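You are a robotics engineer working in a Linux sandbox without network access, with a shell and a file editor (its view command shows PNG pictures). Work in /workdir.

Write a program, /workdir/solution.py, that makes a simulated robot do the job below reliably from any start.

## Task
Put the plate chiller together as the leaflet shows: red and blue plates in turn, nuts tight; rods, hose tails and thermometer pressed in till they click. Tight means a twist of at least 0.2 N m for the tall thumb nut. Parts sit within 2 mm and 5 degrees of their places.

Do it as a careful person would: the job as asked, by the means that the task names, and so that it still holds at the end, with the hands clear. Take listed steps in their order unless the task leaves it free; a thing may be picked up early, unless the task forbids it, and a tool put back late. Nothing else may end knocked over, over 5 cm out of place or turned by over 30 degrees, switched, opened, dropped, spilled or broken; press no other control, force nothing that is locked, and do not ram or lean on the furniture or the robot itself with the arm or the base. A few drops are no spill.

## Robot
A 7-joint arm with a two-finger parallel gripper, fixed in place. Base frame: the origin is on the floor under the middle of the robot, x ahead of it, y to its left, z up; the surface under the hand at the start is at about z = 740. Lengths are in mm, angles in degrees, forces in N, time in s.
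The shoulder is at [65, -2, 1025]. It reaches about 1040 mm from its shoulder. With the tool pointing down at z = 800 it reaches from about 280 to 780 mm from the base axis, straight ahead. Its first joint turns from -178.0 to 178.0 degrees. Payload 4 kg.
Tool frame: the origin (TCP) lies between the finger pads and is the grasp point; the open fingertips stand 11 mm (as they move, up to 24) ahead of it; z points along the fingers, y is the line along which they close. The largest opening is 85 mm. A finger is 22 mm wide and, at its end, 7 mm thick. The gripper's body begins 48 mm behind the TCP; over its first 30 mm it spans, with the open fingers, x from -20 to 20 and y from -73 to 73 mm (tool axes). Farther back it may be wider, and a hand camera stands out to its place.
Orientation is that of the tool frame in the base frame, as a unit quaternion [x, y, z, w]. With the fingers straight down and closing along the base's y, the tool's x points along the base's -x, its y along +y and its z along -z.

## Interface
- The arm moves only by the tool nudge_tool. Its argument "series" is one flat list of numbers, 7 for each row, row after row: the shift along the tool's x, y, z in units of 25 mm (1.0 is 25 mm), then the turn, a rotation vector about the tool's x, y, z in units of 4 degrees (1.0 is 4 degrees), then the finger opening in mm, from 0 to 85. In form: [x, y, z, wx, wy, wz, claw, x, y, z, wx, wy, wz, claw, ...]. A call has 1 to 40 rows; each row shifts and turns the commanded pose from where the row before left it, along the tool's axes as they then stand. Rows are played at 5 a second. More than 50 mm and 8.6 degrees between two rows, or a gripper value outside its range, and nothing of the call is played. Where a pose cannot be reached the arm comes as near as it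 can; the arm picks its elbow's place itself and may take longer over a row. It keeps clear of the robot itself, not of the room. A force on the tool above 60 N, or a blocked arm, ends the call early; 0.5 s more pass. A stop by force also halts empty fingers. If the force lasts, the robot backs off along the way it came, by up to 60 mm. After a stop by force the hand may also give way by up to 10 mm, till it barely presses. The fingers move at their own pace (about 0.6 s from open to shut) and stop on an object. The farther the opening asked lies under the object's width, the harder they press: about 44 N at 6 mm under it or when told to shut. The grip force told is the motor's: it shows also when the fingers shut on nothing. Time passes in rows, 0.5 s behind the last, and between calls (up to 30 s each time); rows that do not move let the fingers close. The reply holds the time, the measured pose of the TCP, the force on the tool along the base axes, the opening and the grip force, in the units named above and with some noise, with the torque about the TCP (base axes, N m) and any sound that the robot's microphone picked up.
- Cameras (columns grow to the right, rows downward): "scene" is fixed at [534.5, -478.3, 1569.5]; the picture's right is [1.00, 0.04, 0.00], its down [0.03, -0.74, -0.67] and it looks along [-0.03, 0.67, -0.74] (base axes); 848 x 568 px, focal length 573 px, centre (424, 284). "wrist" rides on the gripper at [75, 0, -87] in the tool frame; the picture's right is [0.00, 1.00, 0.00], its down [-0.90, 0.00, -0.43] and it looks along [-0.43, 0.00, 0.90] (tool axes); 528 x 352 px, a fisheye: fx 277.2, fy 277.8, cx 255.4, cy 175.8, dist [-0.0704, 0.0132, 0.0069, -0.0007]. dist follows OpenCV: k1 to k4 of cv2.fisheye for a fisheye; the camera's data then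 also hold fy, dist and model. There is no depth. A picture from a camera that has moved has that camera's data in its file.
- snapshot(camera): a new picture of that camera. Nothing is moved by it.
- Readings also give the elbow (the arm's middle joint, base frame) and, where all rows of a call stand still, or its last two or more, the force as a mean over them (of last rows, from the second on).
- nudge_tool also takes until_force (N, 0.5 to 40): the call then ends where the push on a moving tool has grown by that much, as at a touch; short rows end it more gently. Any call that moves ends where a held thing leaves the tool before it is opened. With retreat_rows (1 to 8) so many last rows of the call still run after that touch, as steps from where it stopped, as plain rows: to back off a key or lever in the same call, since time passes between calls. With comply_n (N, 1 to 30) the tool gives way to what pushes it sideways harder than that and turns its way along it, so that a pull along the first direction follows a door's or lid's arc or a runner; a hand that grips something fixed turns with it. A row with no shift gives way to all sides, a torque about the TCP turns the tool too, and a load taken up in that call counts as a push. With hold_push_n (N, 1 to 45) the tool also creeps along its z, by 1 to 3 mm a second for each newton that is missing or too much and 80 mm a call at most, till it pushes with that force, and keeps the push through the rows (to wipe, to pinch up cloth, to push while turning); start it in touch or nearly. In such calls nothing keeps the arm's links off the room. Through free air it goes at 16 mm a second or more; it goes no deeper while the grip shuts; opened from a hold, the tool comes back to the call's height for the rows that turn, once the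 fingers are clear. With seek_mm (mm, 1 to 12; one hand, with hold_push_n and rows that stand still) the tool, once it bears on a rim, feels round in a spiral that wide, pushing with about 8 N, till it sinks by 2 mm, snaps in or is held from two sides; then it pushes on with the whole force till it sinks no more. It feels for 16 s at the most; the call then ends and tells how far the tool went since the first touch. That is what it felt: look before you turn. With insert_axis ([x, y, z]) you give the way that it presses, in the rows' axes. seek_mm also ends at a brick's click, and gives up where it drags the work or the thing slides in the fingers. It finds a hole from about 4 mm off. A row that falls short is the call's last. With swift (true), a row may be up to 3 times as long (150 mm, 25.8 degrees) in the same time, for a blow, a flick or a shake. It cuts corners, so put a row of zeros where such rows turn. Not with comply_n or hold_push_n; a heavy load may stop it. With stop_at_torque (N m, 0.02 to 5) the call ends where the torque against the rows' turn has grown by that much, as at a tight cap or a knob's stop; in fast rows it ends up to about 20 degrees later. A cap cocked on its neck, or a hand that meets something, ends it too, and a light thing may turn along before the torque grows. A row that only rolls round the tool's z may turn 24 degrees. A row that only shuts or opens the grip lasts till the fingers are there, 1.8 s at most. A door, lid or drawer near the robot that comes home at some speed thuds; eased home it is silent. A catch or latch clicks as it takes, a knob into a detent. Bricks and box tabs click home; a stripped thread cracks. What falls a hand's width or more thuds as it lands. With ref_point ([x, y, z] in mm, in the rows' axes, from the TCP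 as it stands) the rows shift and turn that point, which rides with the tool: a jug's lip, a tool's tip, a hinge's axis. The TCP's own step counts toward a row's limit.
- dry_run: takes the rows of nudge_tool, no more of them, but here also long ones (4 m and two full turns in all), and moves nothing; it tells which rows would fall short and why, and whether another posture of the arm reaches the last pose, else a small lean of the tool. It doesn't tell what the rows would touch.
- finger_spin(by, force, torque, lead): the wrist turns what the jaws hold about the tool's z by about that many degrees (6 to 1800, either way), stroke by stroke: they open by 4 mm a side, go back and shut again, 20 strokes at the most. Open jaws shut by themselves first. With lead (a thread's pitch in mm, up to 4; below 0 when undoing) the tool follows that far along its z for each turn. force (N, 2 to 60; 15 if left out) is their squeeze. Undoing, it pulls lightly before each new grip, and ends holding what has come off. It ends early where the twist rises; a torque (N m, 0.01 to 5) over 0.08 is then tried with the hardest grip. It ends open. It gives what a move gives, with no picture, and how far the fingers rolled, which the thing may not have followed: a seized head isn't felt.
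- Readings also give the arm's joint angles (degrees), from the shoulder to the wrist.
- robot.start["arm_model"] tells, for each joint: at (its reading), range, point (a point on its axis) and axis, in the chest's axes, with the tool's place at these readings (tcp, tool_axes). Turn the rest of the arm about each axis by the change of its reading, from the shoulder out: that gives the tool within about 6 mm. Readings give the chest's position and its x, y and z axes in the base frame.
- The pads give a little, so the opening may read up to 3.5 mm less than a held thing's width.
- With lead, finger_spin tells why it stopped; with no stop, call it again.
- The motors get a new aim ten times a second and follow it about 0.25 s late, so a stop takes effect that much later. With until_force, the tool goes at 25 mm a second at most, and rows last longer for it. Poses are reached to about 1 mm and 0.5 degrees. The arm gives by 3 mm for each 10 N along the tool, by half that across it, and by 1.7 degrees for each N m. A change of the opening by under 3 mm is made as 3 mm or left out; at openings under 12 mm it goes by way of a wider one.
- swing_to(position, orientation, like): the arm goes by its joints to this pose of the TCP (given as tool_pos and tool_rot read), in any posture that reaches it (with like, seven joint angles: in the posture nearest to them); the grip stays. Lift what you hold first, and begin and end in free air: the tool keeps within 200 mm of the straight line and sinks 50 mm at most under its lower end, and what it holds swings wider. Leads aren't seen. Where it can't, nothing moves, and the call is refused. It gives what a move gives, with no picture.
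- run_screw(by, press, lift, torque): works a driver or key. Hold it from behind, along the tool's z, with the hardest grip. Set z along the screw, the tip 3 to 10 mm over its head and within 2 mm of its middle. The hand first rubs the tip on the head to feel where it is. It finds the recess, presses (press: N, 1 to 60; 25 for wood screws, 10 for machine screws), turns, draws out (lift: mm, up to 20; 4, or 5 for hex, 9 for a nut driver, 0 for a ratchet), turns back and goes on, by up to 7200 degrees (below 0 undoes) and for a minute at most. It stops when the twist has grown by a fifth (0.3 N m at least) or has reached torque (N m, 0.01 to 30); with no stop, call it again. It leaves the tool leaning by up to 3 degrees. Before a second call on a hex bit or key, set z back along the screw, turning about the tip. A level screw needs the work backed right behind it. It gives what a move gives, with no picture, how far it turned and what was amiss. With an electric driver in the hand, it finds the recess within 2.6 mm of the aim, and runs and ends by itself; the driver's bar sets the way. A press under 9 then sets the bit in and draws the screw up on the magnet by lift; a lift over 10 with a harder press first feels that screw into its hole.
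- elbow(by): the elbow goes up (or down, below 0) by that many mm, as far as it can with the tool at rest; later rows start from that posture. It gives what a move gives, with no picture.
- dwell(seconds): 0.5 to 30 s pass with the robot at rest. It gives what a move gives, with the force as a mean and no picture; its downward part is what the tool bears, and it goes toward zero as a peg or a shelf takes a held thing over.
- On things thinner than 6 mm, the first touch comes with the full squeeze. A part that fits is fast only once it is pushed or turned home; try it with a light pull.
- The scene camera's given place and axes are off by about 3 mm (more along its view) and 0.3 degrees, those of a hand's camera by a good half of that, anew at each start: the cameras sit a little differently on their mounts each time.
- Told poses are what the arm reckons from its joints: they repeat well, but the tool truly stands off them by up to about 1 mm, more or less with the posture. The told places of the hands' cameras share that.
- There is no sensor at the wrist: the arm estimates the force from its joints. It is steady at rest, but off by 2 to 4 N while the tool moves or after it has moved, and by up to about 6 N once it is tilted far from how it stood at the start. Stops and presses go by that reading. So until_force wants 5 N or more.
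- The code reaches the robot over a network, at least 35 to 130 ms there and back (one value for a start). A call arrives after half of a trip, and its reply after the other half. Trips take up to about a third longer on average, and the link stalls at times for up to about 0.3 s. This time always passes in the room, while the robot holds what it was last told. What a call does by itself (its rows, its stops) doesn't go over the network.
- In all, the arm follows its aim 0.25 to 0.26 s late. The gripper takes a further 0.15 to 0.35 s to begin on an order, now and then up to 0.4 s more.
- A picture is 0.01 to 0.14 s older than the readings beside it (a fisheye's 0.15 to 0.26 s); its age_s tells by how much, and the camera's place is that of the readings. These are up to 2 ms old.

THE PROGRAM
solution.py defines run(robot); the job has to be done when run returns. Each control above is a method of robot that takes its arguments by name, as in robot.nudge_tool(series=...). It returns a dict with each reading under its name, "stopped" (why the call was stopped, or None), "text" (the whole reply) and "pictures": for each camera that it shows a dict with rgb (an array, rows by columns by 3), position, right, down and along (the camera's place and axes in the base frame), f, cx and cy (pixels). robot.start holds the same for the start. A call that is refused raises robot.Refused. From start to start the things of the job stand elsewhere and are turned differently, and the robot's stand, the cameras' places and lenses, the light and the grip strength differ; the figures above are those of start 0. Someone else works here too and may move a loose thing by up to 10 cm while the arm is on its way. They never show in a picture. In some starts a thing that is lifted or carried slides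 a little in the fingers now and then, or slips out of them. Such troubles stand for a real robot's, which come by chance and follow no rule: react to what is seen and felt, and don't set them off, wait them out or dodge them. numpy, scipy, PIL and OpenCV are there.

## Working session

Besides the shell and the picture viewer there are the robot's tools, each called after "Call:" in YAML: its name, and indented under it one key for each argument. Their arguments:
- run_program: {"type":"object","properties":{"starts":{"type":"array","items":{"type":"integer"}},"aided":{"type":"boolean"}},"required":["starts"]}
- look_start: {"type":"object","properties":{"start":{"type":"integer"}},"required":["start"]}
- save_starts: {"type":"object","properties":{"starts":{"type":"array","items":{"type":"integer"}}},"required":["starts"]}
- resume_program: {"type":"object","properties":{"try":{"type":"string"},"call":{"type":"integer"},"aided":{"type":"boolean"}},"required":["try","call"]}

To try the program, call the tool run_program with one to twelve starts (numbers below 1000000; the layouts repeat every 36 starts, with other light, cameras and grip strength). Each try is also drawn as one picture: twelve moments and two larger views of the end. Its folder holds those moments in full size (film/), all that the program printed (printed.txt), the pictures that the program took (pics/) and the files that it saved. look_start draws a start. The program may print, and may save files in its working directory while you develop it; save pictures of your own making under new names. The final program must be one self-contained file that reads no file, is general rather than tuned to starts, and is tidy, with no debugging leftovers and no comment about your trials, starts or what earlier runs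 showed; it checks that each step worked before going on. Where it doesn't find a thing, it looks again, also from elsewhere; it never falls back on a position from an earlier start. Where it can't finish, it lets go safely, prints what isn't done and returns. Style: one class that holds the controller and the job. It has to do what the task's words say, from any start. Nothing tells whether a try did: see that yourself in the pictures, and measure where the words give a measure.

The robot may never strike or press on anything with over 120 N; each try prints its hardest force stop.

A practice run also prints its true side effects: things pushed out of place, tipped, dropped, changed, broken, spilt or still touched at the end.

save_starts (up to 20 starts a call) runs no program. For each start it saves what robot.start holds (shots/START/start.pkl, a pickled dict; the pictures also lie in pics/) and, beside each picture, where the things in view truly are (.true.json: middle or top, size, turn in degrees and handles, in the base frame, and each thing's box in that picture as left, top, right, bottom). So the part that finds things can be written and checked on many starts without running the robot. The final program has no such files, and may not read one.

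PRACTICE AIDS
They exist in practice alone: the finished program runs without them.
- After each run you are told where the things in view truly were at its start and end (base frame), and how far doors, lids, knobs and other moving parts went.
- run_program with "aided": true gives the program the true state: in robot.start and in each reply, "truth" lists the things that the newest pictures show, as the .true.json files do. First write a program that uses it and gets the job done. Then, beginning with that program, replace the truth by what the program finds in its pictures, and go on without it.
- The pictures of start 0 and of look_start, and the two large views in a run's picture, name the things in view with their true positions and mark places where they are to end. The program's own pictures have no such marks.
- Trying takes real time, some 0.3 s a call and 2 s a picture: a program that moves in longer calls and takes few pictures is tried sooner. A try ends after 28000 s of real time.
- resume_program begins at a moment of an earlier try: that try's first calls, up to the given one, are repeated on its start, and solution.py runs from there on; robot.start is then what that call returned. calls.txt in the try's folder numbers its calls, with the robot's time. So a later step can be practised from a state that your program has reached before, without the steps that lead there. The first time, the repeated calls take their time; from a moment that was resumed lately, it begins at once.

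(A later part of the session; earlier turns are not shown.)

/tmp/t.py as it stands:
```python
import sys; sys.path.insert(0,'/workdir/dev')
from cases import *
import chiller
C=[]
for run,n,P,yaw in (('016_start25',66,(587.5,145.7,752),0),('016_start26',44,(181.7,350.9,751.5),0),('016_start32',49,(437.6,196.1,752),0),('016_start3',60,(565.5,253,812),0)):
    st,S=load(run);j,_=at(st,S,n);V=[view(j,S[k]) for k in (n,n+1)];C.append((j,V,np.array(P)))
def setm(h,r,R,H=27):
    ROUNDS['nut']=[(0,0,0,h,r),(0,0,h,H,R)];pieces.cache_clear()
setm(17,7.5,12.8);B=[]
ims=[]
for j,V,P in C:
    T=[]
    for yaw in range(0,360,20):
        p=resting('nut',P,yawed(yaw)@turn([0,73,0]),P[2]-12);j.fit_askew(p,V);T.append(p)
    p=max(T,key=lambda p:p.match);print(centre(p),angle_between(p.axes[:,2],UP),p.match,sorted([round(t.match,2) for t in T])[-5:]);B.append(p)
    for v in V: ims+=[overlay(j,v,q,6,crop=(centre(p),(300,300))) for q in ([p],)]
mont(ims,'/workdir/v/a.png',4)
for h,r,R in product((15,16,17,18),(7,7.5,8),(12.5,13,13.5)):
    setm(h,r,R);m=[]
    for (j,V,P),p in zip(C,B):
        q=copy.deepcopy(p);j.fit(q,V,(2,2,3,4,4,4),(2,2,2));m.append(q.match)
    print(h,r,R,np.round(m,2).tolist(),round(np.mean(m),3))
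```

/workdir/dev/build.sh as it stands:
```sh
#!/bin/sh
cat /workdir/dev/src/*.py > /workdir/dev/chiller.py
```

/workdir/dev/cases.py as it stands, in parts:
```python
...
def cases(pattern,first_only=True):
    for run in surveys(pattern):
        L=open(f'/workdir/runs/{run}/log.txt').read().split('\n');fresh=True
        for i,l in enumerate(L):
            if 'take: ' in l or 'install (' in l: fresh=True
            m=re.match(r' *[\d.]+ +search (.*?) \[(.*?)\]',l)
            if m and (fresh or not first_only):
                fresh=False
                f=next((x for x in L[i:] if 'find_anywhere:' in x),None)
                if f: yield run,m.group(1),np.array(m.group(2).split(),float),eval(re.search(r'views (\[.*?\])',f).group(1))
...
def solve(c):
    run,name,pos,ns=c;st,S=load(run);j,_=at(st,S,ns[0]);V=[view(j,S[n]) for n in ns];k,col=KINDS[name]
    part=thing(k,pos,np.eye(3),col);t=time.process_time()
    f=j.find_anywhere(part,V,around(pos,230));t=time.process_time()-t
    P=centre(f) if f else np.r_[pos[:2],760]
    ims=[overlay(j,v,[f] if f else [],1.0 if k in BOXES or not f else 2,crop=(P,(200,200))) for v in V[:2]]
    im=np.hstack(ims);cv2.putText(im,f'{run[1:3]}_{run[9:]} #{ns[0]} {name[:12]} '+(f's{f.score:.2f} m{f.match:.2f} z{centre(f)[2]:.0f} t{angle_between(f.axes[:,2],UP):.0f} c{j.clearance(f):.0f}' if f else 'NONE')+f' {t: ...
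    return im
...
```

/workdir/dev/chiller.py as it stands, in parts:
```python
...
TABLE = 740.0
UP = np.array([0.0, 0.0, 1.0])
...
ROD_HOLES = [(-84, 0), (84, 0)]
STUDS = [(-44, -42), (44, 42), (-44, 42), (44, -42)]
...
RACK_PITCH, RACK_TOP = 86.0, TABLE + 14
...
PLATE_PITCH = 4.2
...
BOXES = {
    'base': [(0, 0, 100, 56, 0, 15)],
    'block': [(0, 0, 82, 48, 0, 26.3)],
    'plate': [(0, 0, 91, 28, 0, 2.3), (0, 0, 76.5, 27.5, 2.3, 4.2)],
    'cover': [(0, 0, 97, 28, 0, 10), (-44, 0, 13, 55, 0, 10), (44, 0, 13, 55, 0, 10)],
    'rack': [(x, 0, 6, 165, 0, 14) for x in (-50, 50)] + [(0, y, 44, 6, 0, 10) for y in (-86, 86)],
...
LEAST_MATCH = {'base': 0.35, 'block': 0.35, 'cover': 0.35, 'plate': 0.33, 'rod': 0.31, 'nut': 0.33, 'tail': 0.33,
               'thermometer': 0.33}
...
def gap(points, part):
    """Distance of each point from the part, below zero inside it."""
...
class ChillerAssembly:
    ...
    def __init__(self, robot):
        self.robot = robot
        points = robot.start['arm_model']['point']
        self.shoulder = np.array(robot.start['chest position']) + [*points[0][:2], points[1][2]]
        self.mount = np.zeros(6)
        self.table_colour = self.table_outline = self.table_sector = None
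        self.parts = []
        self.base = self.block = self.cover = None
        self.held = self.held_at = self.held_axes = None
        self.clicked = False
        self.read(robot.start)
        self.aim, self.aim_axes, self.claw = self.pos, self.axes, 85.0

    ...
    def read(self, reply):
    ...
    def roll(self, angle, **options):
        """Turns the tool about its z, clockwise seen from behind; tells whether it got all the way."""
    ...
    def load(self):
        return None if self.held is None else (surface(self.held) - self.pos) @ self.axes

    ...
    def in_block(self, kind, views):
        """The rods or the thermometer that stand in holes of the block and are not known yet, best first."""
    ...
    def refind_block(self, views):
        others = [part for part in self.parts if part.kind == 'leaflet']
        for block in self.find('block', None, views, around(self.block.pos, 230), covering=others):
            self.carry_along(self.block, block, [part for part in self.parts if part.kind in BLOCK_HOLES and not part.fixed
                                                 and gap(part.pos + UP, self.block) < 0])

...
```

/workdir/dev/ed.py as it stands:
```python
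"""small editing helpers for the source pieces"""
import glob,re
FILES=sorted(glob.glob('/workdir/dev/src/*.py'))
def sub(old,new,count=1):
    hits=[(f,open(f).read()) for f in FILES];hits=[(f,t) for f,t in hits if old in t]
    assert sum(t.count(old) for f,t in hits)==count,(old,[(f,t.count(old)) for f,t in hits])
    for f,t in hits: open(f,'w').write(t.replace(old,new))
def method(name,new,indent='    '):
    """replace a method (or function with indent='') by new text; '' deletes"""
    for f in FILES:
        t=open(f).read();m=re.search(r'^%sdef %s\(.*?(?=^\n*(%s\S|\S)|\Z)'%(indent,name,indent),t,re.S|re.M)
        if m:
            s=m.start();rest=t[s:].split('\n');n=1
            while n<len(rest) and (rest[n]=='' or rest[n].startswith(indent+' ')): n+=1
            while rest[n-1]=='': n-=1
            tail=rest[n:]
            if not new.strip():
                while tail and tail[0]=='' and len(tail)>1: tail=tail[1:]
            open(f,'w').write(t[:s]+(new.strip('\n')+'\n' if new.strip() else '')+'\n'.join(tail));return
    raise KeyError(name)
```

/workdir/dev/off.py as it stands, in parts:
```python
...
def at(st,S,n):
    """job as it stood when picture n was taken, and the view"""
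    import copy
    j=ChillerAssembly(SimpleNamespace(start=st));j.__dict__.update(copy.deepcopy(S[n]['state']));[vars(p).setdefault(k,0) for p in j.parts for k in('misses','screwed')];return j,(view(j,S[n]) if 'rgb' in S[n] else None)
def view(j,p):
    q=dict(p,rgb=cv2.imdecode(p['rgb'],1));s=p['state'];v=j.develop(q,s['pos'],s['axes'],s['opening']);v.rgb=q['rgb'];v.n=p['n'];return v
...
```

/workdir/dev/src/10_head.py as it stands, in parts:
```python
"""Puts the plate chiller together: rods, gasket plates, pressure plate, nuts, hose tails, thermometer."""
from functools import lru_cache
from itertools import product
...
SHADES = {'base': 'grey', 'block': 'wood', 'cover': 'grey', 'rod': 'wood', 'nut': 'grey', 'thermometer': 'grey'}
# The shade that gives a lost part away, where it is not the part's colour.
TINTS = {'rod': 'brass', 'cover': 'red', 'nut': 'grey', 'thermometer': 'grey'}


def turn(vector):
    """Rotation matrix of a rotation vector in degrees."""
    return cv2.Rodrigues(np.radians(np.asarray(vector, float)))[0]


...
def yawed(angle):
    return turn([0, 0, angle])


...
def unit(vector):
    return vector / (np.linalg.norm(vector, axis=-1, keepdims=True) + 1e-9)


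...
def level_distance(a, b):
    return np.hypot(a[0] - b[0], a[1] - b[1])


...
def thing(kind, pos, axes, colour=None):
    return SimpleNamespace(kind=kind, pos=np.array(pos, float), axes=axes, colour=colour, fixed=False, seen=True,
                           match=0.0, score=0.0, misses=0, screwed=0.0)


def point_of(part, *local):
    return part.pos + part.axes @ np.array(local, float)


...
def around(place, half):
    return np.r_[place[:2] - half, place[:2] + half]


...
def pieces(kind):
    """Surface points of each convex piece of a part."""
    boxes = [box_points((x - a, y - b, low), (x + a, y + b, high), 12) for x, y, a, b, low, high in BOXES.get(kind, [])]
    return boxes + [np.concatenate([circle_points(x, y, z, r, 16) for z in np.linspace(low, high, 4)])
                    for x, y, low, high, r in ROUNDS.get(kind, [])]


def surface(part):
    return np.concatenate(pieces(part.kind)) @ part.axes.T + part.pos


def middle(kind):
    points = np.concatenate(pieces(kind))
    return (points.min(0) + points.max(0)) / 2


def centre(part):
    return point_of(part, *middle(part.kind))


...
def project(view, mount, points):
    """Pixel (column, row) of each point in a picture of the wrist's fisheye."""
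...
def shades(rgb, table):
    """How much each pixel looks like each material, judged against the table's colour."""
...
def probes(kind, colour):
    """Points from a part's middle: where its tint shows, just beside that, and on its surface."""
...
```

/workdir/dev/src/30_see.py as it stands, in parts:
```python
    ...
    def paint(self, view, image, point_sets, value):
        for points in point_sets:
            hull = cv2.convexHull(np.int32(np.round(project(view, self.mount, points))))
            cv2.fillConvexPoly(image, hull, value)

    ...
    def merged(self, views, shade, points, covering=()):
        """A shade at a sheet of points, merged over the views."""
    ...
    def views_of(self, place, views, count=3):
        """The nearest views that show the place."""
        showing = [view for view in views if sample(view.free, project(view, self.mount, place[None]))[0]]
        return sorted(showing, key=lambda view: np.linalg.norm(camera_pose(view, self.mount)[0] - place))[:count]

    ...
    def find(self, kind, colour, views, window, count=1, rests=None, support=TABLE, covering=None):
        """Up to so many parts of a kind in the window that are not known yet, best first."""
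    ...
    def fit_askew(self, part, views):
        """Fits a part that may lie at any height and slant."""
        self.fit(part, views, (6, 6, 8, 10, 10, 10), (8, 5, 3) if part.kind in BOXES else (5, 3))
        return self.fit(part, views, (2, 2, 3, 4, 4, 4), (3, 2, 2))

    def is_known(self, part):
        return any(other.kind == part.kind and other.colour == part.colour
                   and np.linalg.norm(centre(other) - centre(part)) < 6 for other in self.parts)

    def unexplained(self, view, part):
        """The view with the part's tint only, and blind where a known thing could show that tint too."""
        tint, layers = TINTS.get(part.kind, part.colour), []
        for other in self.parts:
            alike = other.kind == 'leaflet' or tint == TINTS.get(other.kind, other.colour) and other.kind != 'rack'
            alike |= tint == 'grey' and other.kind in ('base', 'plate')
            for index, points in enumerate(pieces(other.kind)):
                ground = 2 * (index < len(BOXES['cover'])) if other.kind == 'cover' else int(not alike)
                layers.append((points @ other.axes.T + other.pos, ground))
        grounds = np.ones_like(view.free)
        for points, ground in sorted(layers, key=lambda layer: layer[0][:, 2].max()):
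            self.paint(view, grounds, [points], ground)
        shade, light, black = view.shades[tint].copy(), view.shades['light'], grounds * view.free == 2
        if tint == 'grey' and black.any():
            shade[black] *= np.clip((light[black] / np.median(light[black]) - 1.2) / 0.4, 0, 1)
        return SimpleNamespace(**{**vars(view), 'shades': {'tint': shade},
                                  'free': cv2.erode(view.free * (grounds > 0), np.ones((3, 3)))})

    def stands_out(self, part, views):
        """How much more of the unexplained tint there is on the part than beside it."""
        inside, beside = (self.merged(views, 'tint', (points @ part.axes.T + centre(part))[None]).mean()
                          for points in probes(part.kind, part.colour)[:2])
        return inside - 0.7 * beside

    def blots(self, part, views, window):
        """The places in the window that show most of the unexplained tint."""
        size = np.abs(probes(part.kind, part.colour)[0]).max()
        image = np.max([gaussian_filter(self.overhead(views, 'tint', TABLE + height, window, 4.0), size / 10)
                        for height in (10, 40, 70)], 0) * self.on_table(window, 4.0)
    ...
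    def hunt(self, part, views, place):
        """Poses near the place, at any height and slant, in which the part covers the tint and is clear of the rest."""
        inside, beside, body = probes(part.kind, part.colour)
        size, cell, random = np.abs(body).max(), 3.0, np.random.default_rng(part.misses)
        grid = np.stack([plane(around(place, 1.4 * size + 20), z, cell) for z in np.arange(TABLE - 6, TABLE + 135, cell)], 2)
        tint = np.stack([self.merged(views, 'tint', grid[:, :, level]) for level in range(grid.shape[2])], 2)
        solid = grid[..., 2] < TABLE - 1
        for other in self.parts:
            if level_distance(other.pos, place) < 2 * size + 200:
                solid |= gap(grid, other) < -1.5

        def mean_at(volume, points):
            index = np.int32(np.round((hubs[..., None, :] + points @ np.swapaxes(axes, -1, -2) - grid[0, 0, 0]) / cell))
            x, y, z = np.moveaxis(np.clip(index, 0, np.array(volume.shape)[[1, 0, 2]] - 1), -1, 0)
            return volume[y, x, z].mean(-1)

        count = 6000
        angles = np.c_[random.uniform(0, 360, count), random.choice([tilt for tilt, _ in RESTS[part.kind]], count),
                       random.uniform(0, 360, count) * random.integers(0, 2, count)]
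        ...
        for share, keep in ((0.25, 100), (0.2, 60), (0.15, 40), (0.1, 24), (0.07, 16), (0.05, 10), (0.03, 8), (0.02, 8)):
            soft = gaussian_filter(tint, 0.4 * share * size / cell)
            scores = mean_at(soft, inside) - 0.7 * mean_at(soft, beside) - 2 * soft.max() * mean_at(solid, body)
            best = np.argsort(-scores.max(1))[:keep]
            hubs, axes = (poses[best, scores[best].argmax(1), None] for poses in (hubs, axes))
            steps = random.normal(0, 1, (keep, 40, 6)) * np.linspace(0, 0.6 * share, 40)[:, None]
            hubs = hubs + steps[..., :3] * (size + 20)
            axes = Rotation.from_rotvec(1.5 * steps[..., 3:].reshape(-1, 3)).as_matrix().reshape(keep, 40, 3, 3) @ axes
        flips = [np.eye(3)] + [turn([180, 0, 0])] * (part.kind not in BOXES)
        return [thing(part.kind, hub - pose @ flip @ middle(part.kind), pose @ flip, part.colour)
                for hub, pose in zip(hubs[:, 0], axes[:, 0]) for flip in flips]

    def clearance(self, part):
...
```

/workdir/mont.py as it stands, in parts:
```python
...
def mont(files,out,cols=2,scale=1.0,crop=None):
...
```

View /workdir/v/a.png

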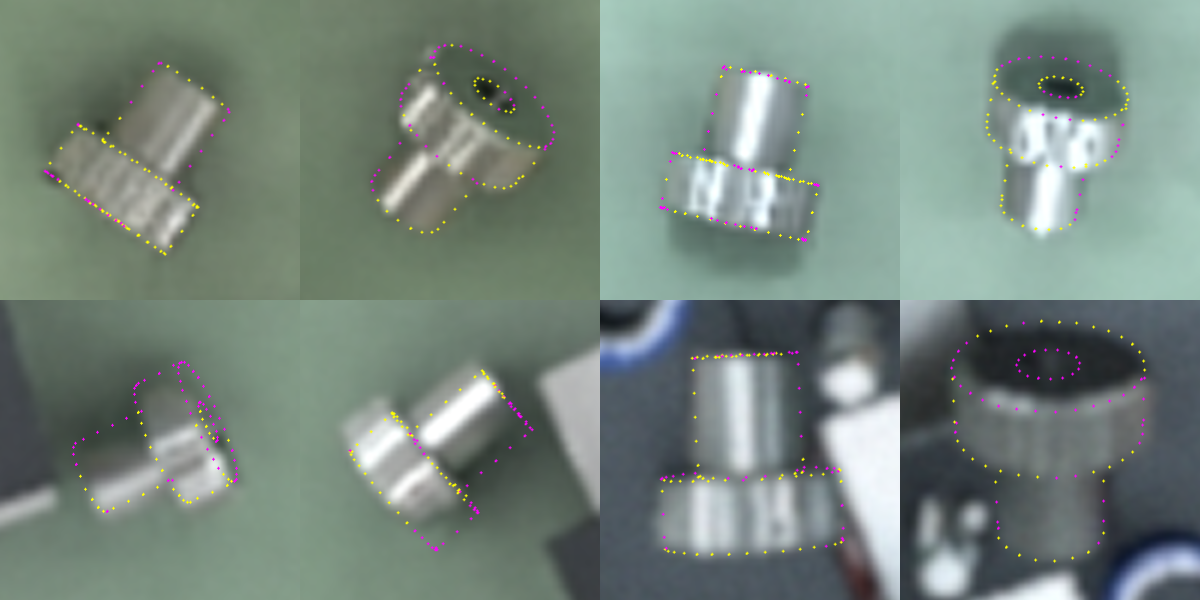

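```bash
cd /workdir/dev; sed -i 's/setm(17,7.5,12.8)/setm(17,7,12.6)/; /^for h,r,R in product/,$d' /tmp/t.py; python3 /tmp/t.py; grep -n "nut" src/*.py | grep -v "^src/60" | cut -c1-200
```

```text
[588.8 145.3 752.3] 76.10055494303523 0.5494530388423452 [0.22, 0.24, 0.24, 0.55, 0.55]
[181.1 350.5 752.7] 88.1286070992082 0.5056600022097036 [0.25, 0.27, 0.31, 0.35, 0.51]
[438.9 193.5 754.1] 72.62969945018594 0.403128106522218 [0.25, 0.27, 0.29, 0.38, 0.4]
[564.2 254.4 811.7] 72.14265834832473 0.4254373951296475 [0.22, 0.25, 0.29, 0.4, 0.43]
src/10_head.py:1:"""Puts the plate chiller together: rods, gasket plates, pressure plate, nuts, hose tails, thermometer."""
src/10_head.py:27:       ('tail', 'red', 2), ('tail', 'blue', 2), ('thermometer', None, 1), ('nut', None, 4)]
src/10_head.py:46:    'nut': [(0, 0, 0, 12, 8), (0, 0, 12, 27, 12.8)],
src/10_head.py:56:    'nut': [(0, 0, 27, 4.2, 'dark'), (0, 0, 0, 4.2, 'dark')],
src/10_head.py:62:    'nut': [(0, 27), (90, 16), (180, 9)], 'tail': [(90, 25), (0, 25), (180, 25)], 'thermometer': [(42.6, 28)],
src/10_head.py:65:LEAST_SCORE = {'base': 0.4, 'block': 0.4, 'cover': 0.45, 'plate': 0.2, 'rod': 0.2, 'nut': 0.3, 'tail': 0.5, 'thermometer': 0.3}
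src/10_head.py:66:LEAST_MATCH = {'base': 0.35, 'block': 0.35, 'cover': 0.35, 'plate': 0.33, 'rod': 0.31, 'nut': 0.33, 'tail': 0.33,
src/10_head.py:69:END_GRIPS = {'rod': (8, 39, 51, 0), 'plate': (56, -11.5, 2.5, 0), 'cover': (14, 11.5, 17.5, 16), 'nut': (25.5, 3, 17, 16),
src/10_head.py:72:SIDE_GRIPS = {'rod': [(8, 34), (8, 50)], 'nut': [(25.5, 19)], 'tail': [(18, 21), (13, 42), (12.4, 0)],
src/10_head.py:75:SET_DOWN_TILTS = {'rod': (90,), 'nut': (0, 90), 'tail': (0, 90), 'thermometer': (42.6,)}
src/10_head.py:78:              'nut': (0.3, 0.3, 2, 0, 0, 0), 'tail': (0.3, 0.3, 2, 0, 0, 0), 'thermometer': (2, 2, 3, 1, 1, 0)}
src/10_head.py:79:NAMES = {'rod': 'guide rod', 'plate': 'gasket plate', 'cover': 'pressure plate', 'nut': 'thumb nut', 'tail': 'hose tail'}
src/10_head.py:80:SHADES = {'base': 'grey', 'block': 'wood', 'cover': 'grey', 'rod': 'wood', 'nut': 'grey', 'thermometer': 'grey'}
src/10_head.py:82:TINTS = {'rod': 'brass', 'cover': 'red', 'nut': 'grey', 'thermometer': 'grey'}
src/30_see.py:157:            turns = 1 if round_from_above else {'block': 2, 'rod': 2, 'tail': 2, 'nut': 8, 'thermometer': 12}.get(kind, 1)
src/40_look.py:191:        showing = [part for part in riders if part.kind in ('cover', 'nut')]
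```

```bash
cd /workdir/dev; cat > /tmp/e.py <<'EOF'
import sys; sys.path.insert(0,'/workdir/dev')
from ed import *
sub("'nut': [(0, 0, 0, 12, 8), (0, 0, 12, 27, 12.8)],","'nut': [(0, 0, 0, 17, 7), (0, 0, 17, 27, 12.7)],")
sub("'nut': [(0, 27), (90, 16), (180, 9)], 'tail': [(90, 25), (0, 25), (180, 25)], 'thermometer': [(42.6, 28)],",
    "'nut': [(0, 27), (72, 18), (90, 18), (180, 17)], 'tail': [(90, 25), (0, 25), (180, 25)],\n    'thermometer': [(42.6, 28), (180, 20)],")
sub("'nut': (25.5, 3, 17, 16)","'nut': (25.5, 3, 21, 16)")
sub("'nut': [(25.5, 19)]","'nut': [(25.5, 22)]")
sub("'nut': (0, 90), 'tail': (0, 90), 'thermometer': (42.6,)}","'nut': (0, 72), 'tail': (0, 90), 'thermometer': (42.6, 75)}")
method('clearance','''
    def misfit(self, part):
        """How far the part would float, or be inside other things; an upright one may stand in a hole or round a pin."""
        points = surface(part)
        near = [other for other in self.parts if level_distance(other.pos, part.pos) < 300]
        gaps = np.min([points[:, 2] - TABLE] + [gap(points, other) for other in near], 0)
        floating = min([gaps.min()] + [gap(surface(other), part).min() for other in near])
        return max(floating, -np.percentile(gaps, 30 if part.axes[2, 2] > 0.97 else 0))
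''')
sub('''        grounds = np.ones_like(view.free)
''','''        corners = self.table_outline + 25 * unit(self.table_outline - self.table_outline.mean(0))
        border = np.linspace(corners, np.roll(corners, -1, 0), 30, axis=1).reshape(-1, 2) @ np.eye(2, 3) + TABLE * UP
        grounds = cv2.fillPoly(np.zeros_like(view.free), [np.int32(project(view, self.mount, border))], 1)
''')
method('find_anywhere','''
    def find_anywhere(self, part, views, window, least):
        """The best find of a lost part: on the table or a rack, in a hole, or anyhow on other things."""
        kind, colour = part.kind, part.colour
        if self.block is not None:
            self.refind_block(views)
        odd = [self.unexplained(view, part) for view in views]
        found = self.find(kind, colour, views, window, 2) + self.in_block(kind, views)
        found += self.find(kind, colour, views, window, 2, support=RACK_TOP, covering=[]) if kind == 'plate' else []
        trials = [copy(trial) for trial in found]
        trials += [thing(kind, point_of(holder, *place) + rise * UP, holder.axes, colour)
                   for wanted, holder, place in self.seats if wanted == kind for rise in (0, 6)]
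        for place in self.blots(part, odd, window):
            near = self.views_of(np.r_[place, TABLE + 40], odd, 4)
            trials += self.hunt(part, near, place) if near else []
        for trial in found:
            trial.match *= 1.2
        for trial in trials:
            near = self.views_of(centre(trial), views, 4)
            if near and self.fit_askew(trial, near) > 0.8 * LEAST_MATCH[kind]:
                found.append(trial)
        for trial in found:
            trial.score = trial.match * self.stands_out(trial, odd) / max(1, self.misfit(trial) / 3)
        found = [trial for trial in found if trial.score > least and not self.is_known(trial)]
        return max(found, key=lambda trial: trial.score, default=None)
''')
sub("from functools import lru_cache","from copy import copy\nfrom functools import lru_cache")
sub("        self.parts = []\n","        self.parts, self.seats = [], []\n")
EOF
python3 /tmp/e.py; sh build.sh
python3 - <<'EOF'
import re
t=open('/workdir/dev/cases.py').read()
t=t.replace("f=j.find_anywhere(part,V,around(pos,230))","""j.seats=[('rod',j.base,(*h,3.5)) for h in ROD_HOLES]+[('nut',j.base,(*h,65.3)) for h in STUDS]+[('plate',j.base,(0,0,15+PLATE_PITCH*sum(p.kind=='plate' and p.fixed for p in j.parts))),('cover',j.base,(0,0,48.6))];f=j.find_anywhere(part,V,around(pos,230),0.05)""").replace('j.clearance','j.misfit')
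t=t.replace("C[:24]","C[int(sys.argv[3]) if len(sys.argv)>3 else 0:][:24]")
open('/workdir/dev/cases.py','w').write(t)
EOF
time OMP_NUM_THREADS=1 python3 cases.py '016_*' 'nut|therm|rod'
```

```text
37
real	1m8.663s
user	2m13.928s
sys	0m1.323s
```

View /workdir/v/a.png

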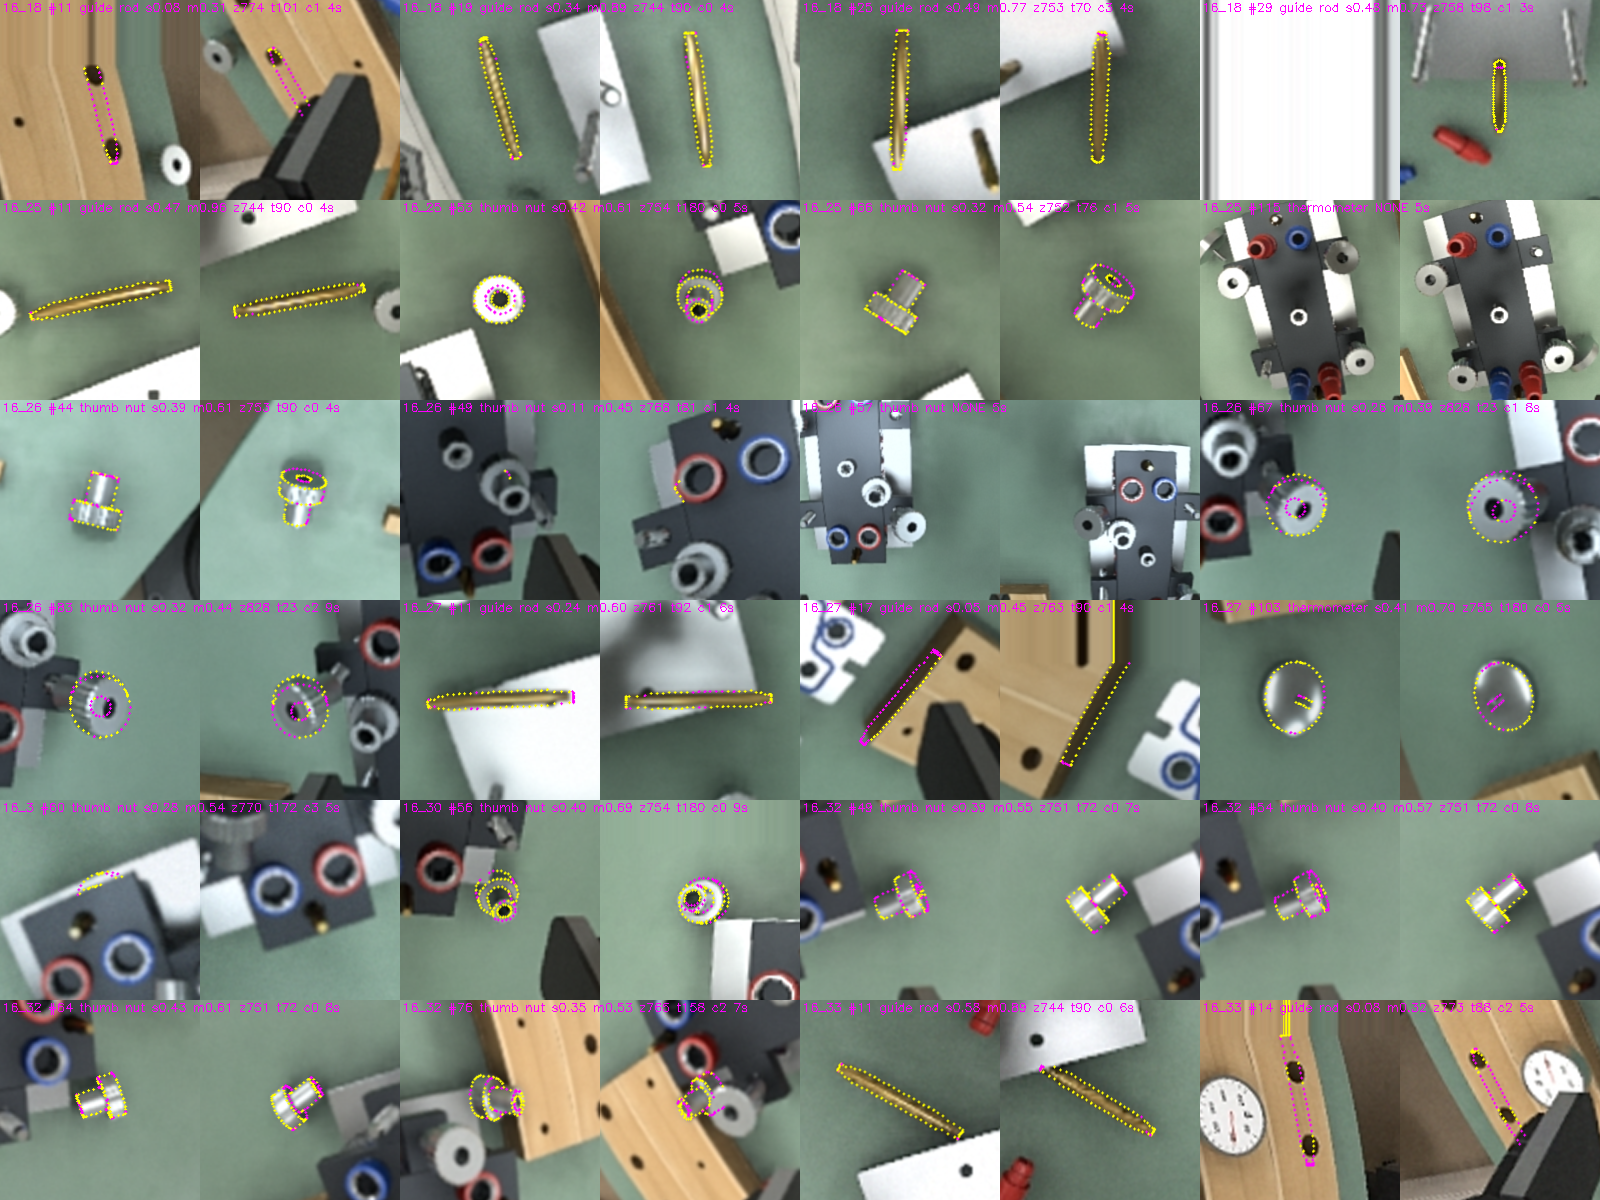

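```bash
cd /workdir/dev; cat > /tmp/t.py <<'EOF'
import sys; sys.path.insert(0,'/workdir/dev')
from cases import *
ims=[]
for run,n,kind in (('016_start18',11,'rod'),('016_start27',17,'rod'),('016_start33',14,'rod'),('016_start26',57,'nut'),('016_start3',60,'nut')):
    st,S=load(run);j,_=at(st,S,n);part=thing(kind,np.zeros(3),np.eye(3))
    for k in (n,n+1):
        v=view(j,S[k]);o=j.unexplained(v,part)
        t=np.dstack([np.uint8(255*o.shades['tint']*o.free)]*3);t[o.free==0]=(90,0,0)
        ims+=[v.rgb[...,::-1].copy(),t]
mont(ims,'/workdir/v/a.png',4)
EOF
python3 /tmp/t.py
```

```text
(no output)
```

View /workdir/v/a.png

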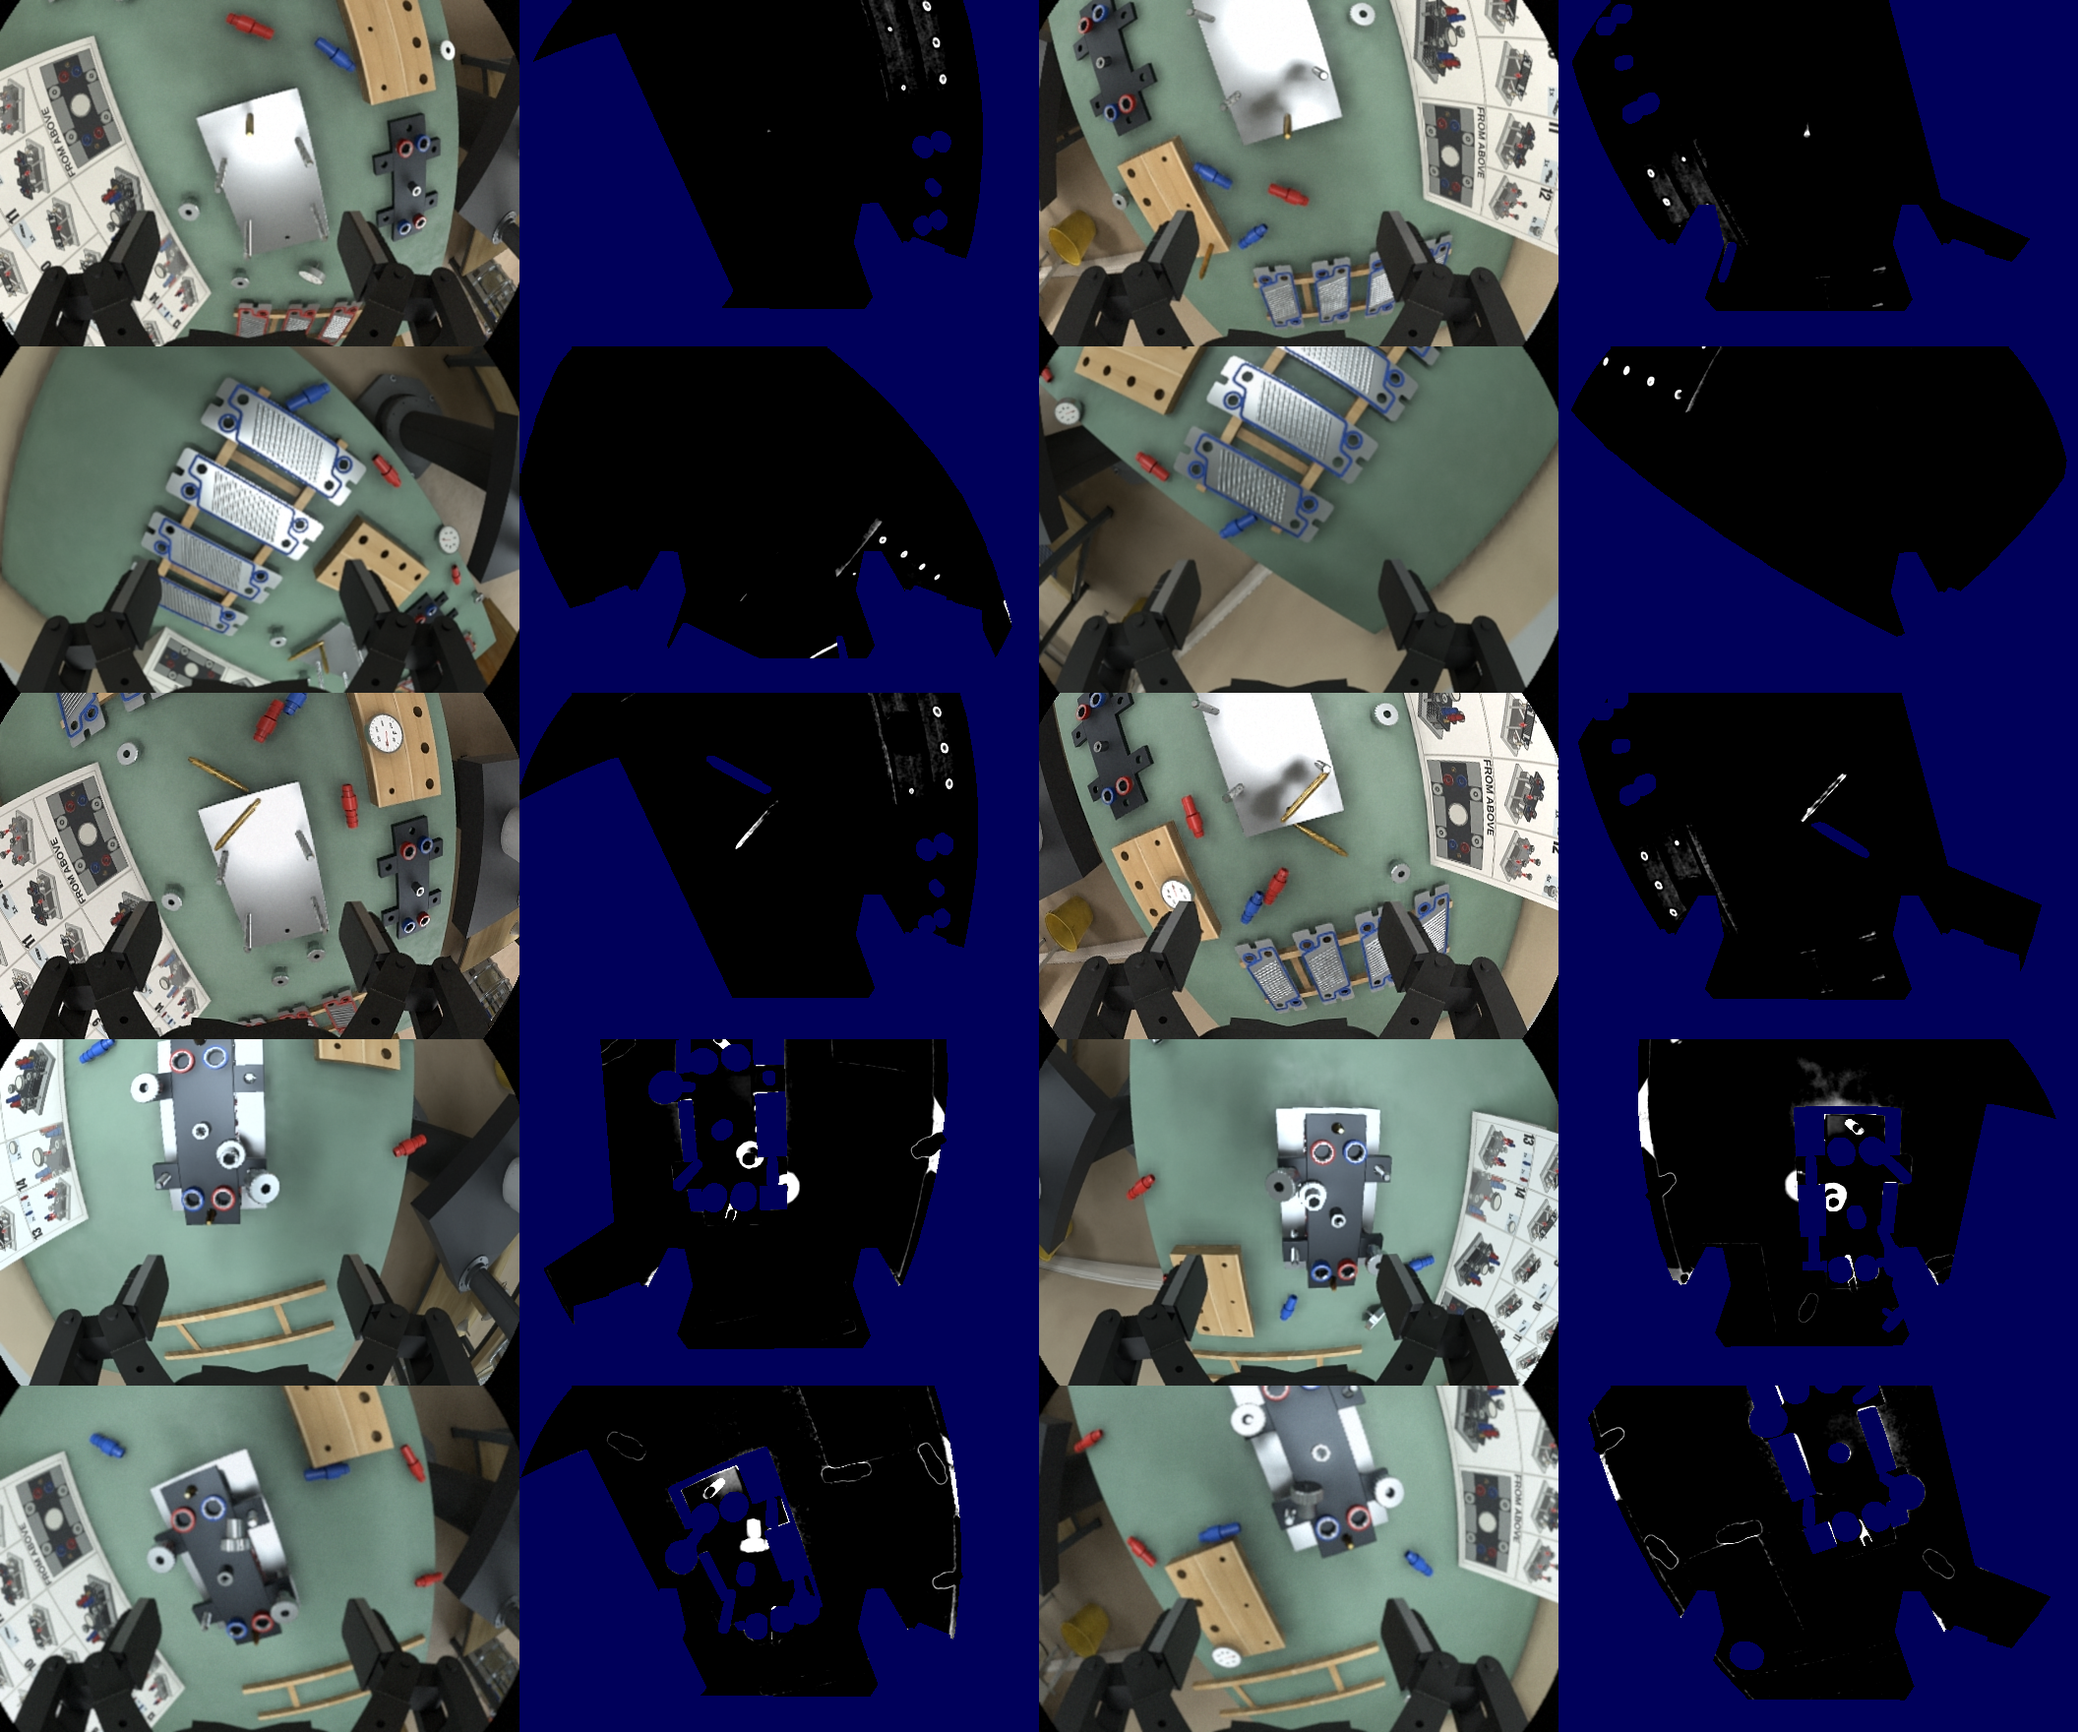

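```bash
cd /workdir/dev; cat > /tmp/e.py <<'EOF'
import sys; sys.path.insert(0,'/workdir/dev')
from ed import *
method('unexplained','''
    def unexplained(self, view, part):
        """The view with the part's tint only: blind off the table and where a known thing shows that tint too."""
        tint, layers = TINTS.get(part.kind, part.colour), []
        for other in self.parts:
            for index, points in enumerate(pieces(other.kind)):
                ground = BLIND if other.kind in ALIKE[tint] or other.colour == tint and other.kind != 'rack' else PLAIN
                if other.kind in SIMILAR.get(tint, ()) and index < len(BOXES[other.kind]):
                    ground = SIMILAR_GROUND
                layers.append((points @ other.axes.T + other.pos, ground))
        border = np.linspace(self.table_outline, np.roll(self.table_outline, -1, 0), 30, axis=1).reshape(-1, 2)
        pixels = project(view, self.mount, border @ np.eye(2, 3) + TABLE * UP)
        grounds = cv2.erode(cv2.fillPoly(np.zeros_like(view.free), [np.int32(pixels)], PLAIN), np.ones((7, 7)))
        for points, ground in sorted(layers, key=lambda layer: layer[0][:, 2].max()):
            self.paint(view, grounds, [points], ground)
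        similar = cv2.dilate(np.uint8(grounds * view.free == SIMILAR_GROUND), np.ones((5, 5))) > 0
        shade, light = view.shades[tint].copy(), view.shades['light'][similar]
        if similar.any():
            light = light / np.median(light)
            shade[similar] *= np.clip((light - 1.2) / 0.4 if tint == 'grey' else view.shades['brass'][similar] * (light > 0.5), 0, 1)
        return SimpleNamespace(**{**vars(view), 'shades': {'tint': shade, 'all': np.ones_like(shade)},
                                  'free': cv2.erode(view.free * (grounds != BLIND), np.ones((3, 3)))})
''')
method('stands_out','''
    def stands_out(self, part, views):
        """How much more of the unexplained tint there is on the part than beside it."""
        def share(points):
            tint, seen = (self.merged(views, shade, (points @ part.axes.T + centre(part))[None]).mean() for shade in ('tint', 'all'))
            return tint / (0.8 * seen + 0.2)

        inside, beside, _ = probes(part.kind, part.colour)
        return share(inside) - 0.7 * share(beside)
''')
sub('''# The shade that gives a lost part away, where it is not the part's colour.
TINTS = {'rod': 'brass', 'cover': 'red', 'nut': 'grey', 'thermometer': 'grey'}
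''','''# The shade that gives a lost part away, where it is not the part's colour; the things that show the same shade, and those
# on which a finer test tells the two apart.
TINTS = {'rod': 'wood', 'cover': 'red', 'nut': 'grey', 'thermometer': 'grey'}
ALIKE = {'red': ('leaflet', 'cover'), 'blue': ('leaflet', 'cover'), 'wood': ('leaflet', 'rod'),
         'grey': ('leaflet', 'cover', 'base', 'plate', 'rod', 'nut', 'thermometer')}
SIMILAR = {'grey': ('cover',), 'wood': ('block', 'rack')}
BLIND, PLAIN, SIMILAR_GROUND = 0, 1, 2
''')
sub('''                solid |= gap(grid, other) < -1.5
''','''                solid |= np.logical_or.accumulate(gap(grid, other)[..., ::-1] < -1.5, 2)[..., ::-1]
''')
EOF
python3 /tmp/e.py; sh build.sh
time OMP_NUM_THREADS=1 python3 cases.py '016_*' 'nut|therm|rod'
```

```text
37
real	1m31.598s
user	2m53.587s
sys	0m1.697s
```

View /workdir/v/a.png

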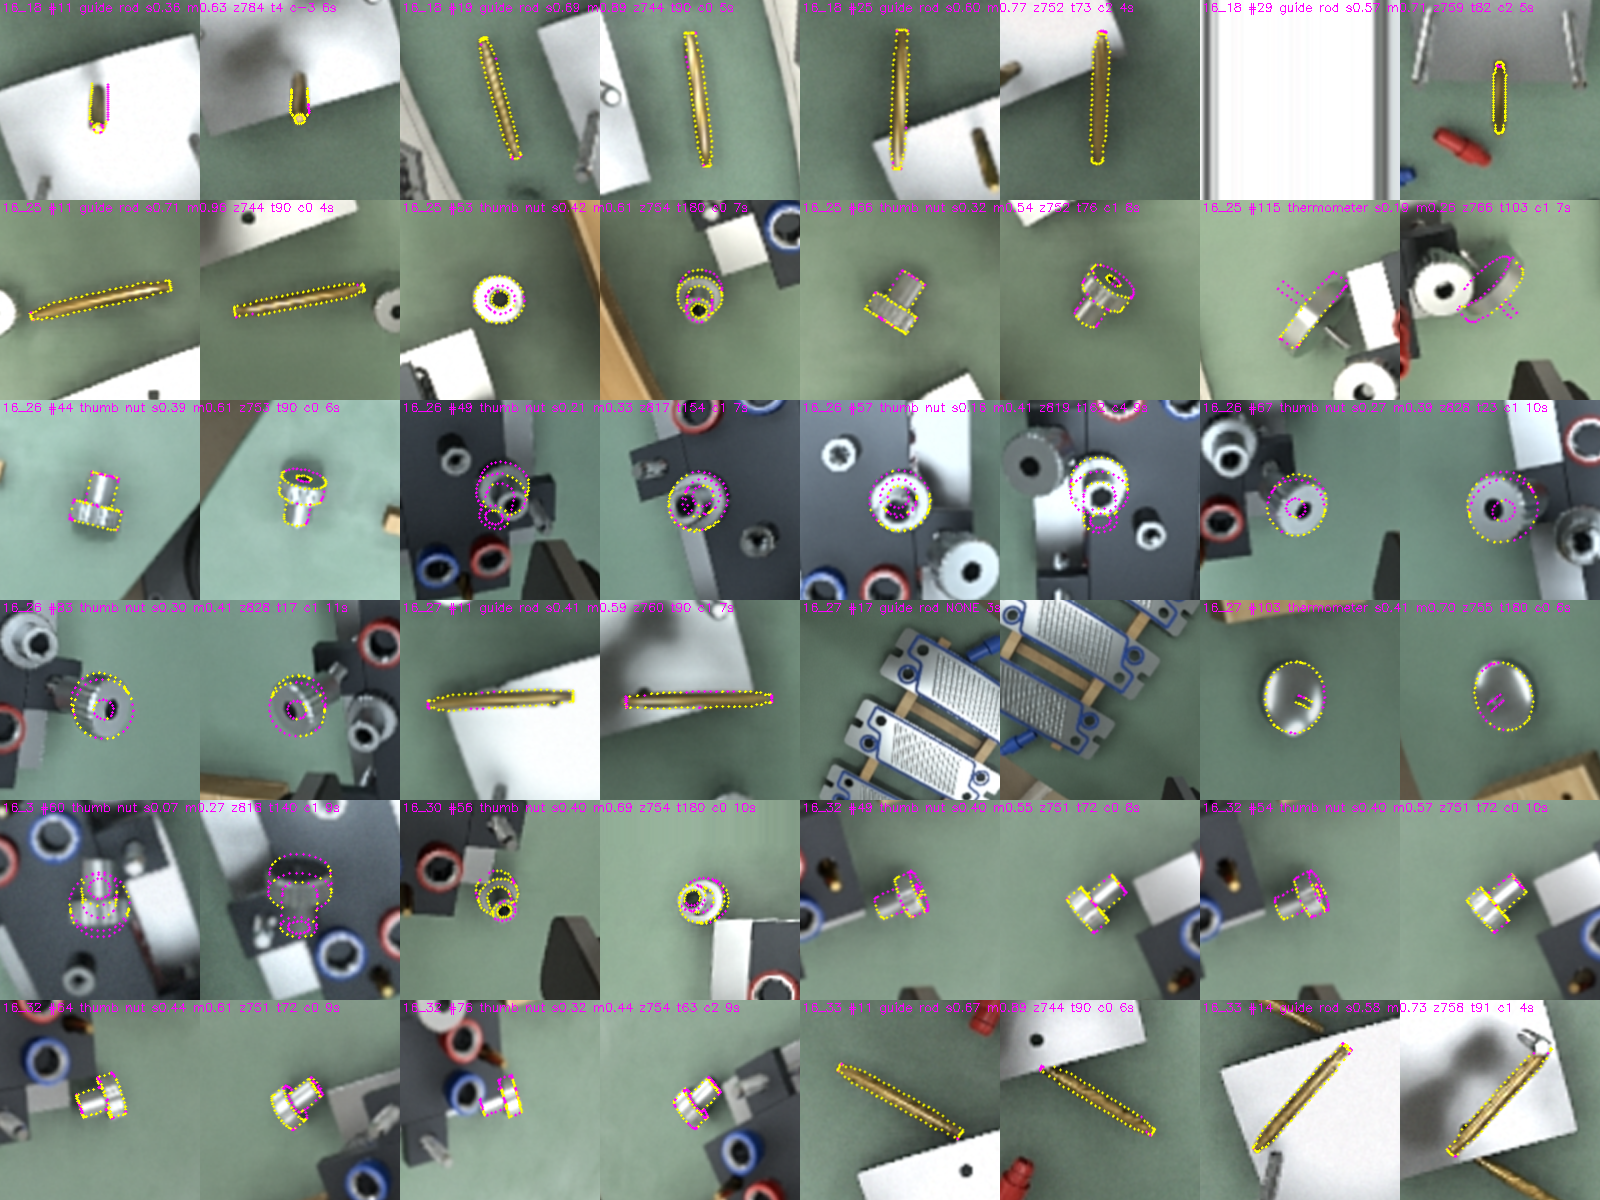

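```bash
cd /workdir/dev; cat > /tmp/e.py <<'EOF'
import sys; sys.path.insert(0,'/workdir/dev')
from ed import *
sub('''        flips = [np.eye(3)] + [turn([180, 0, 0])] * (part.kind not in BOXES)
        return [thing(part.kind, hub - pose @ flip @ middle(part.kind), pose @ flip, part.colour)
                for hub, pose in zip(hubs[:, 0], axes[:, 0]) for flip in flips]
''','''        flips = [np.eye(3)] + [turn([180, 0, 0])] * (part.kind != 'cover')
        poses = [(hub, pose @ flip) for hub, pose in zip(hubs[:, 0], axes[:, 0]) for flip in flips]
        if tint_is_grey(part):
            poses += [(hubs[0, 0], yawed(yaw) @ turn([0, tilt, 0])) for tilt in (0, 40, 75, 105, 180)
                      for yaw in (range(0, 360, 30) if tilt % 180 else [0])]
        return [thing(part.kind, hub - pose @ middle(part.kind), pose, part.colour) for hub, pose in poses]
'''.replace("tint_is_grey(part)","part.kind in ('nut', 'thermometer')"))
EOF
python3 /tmp/e.py; sh build.sh
time OMP_NUM_THREADS=1 python3 cases.py '016_*' 'nut|therm'
```

```text
19
real	2m28.485s
user	4m40.129s
sys	0m1.280s
```

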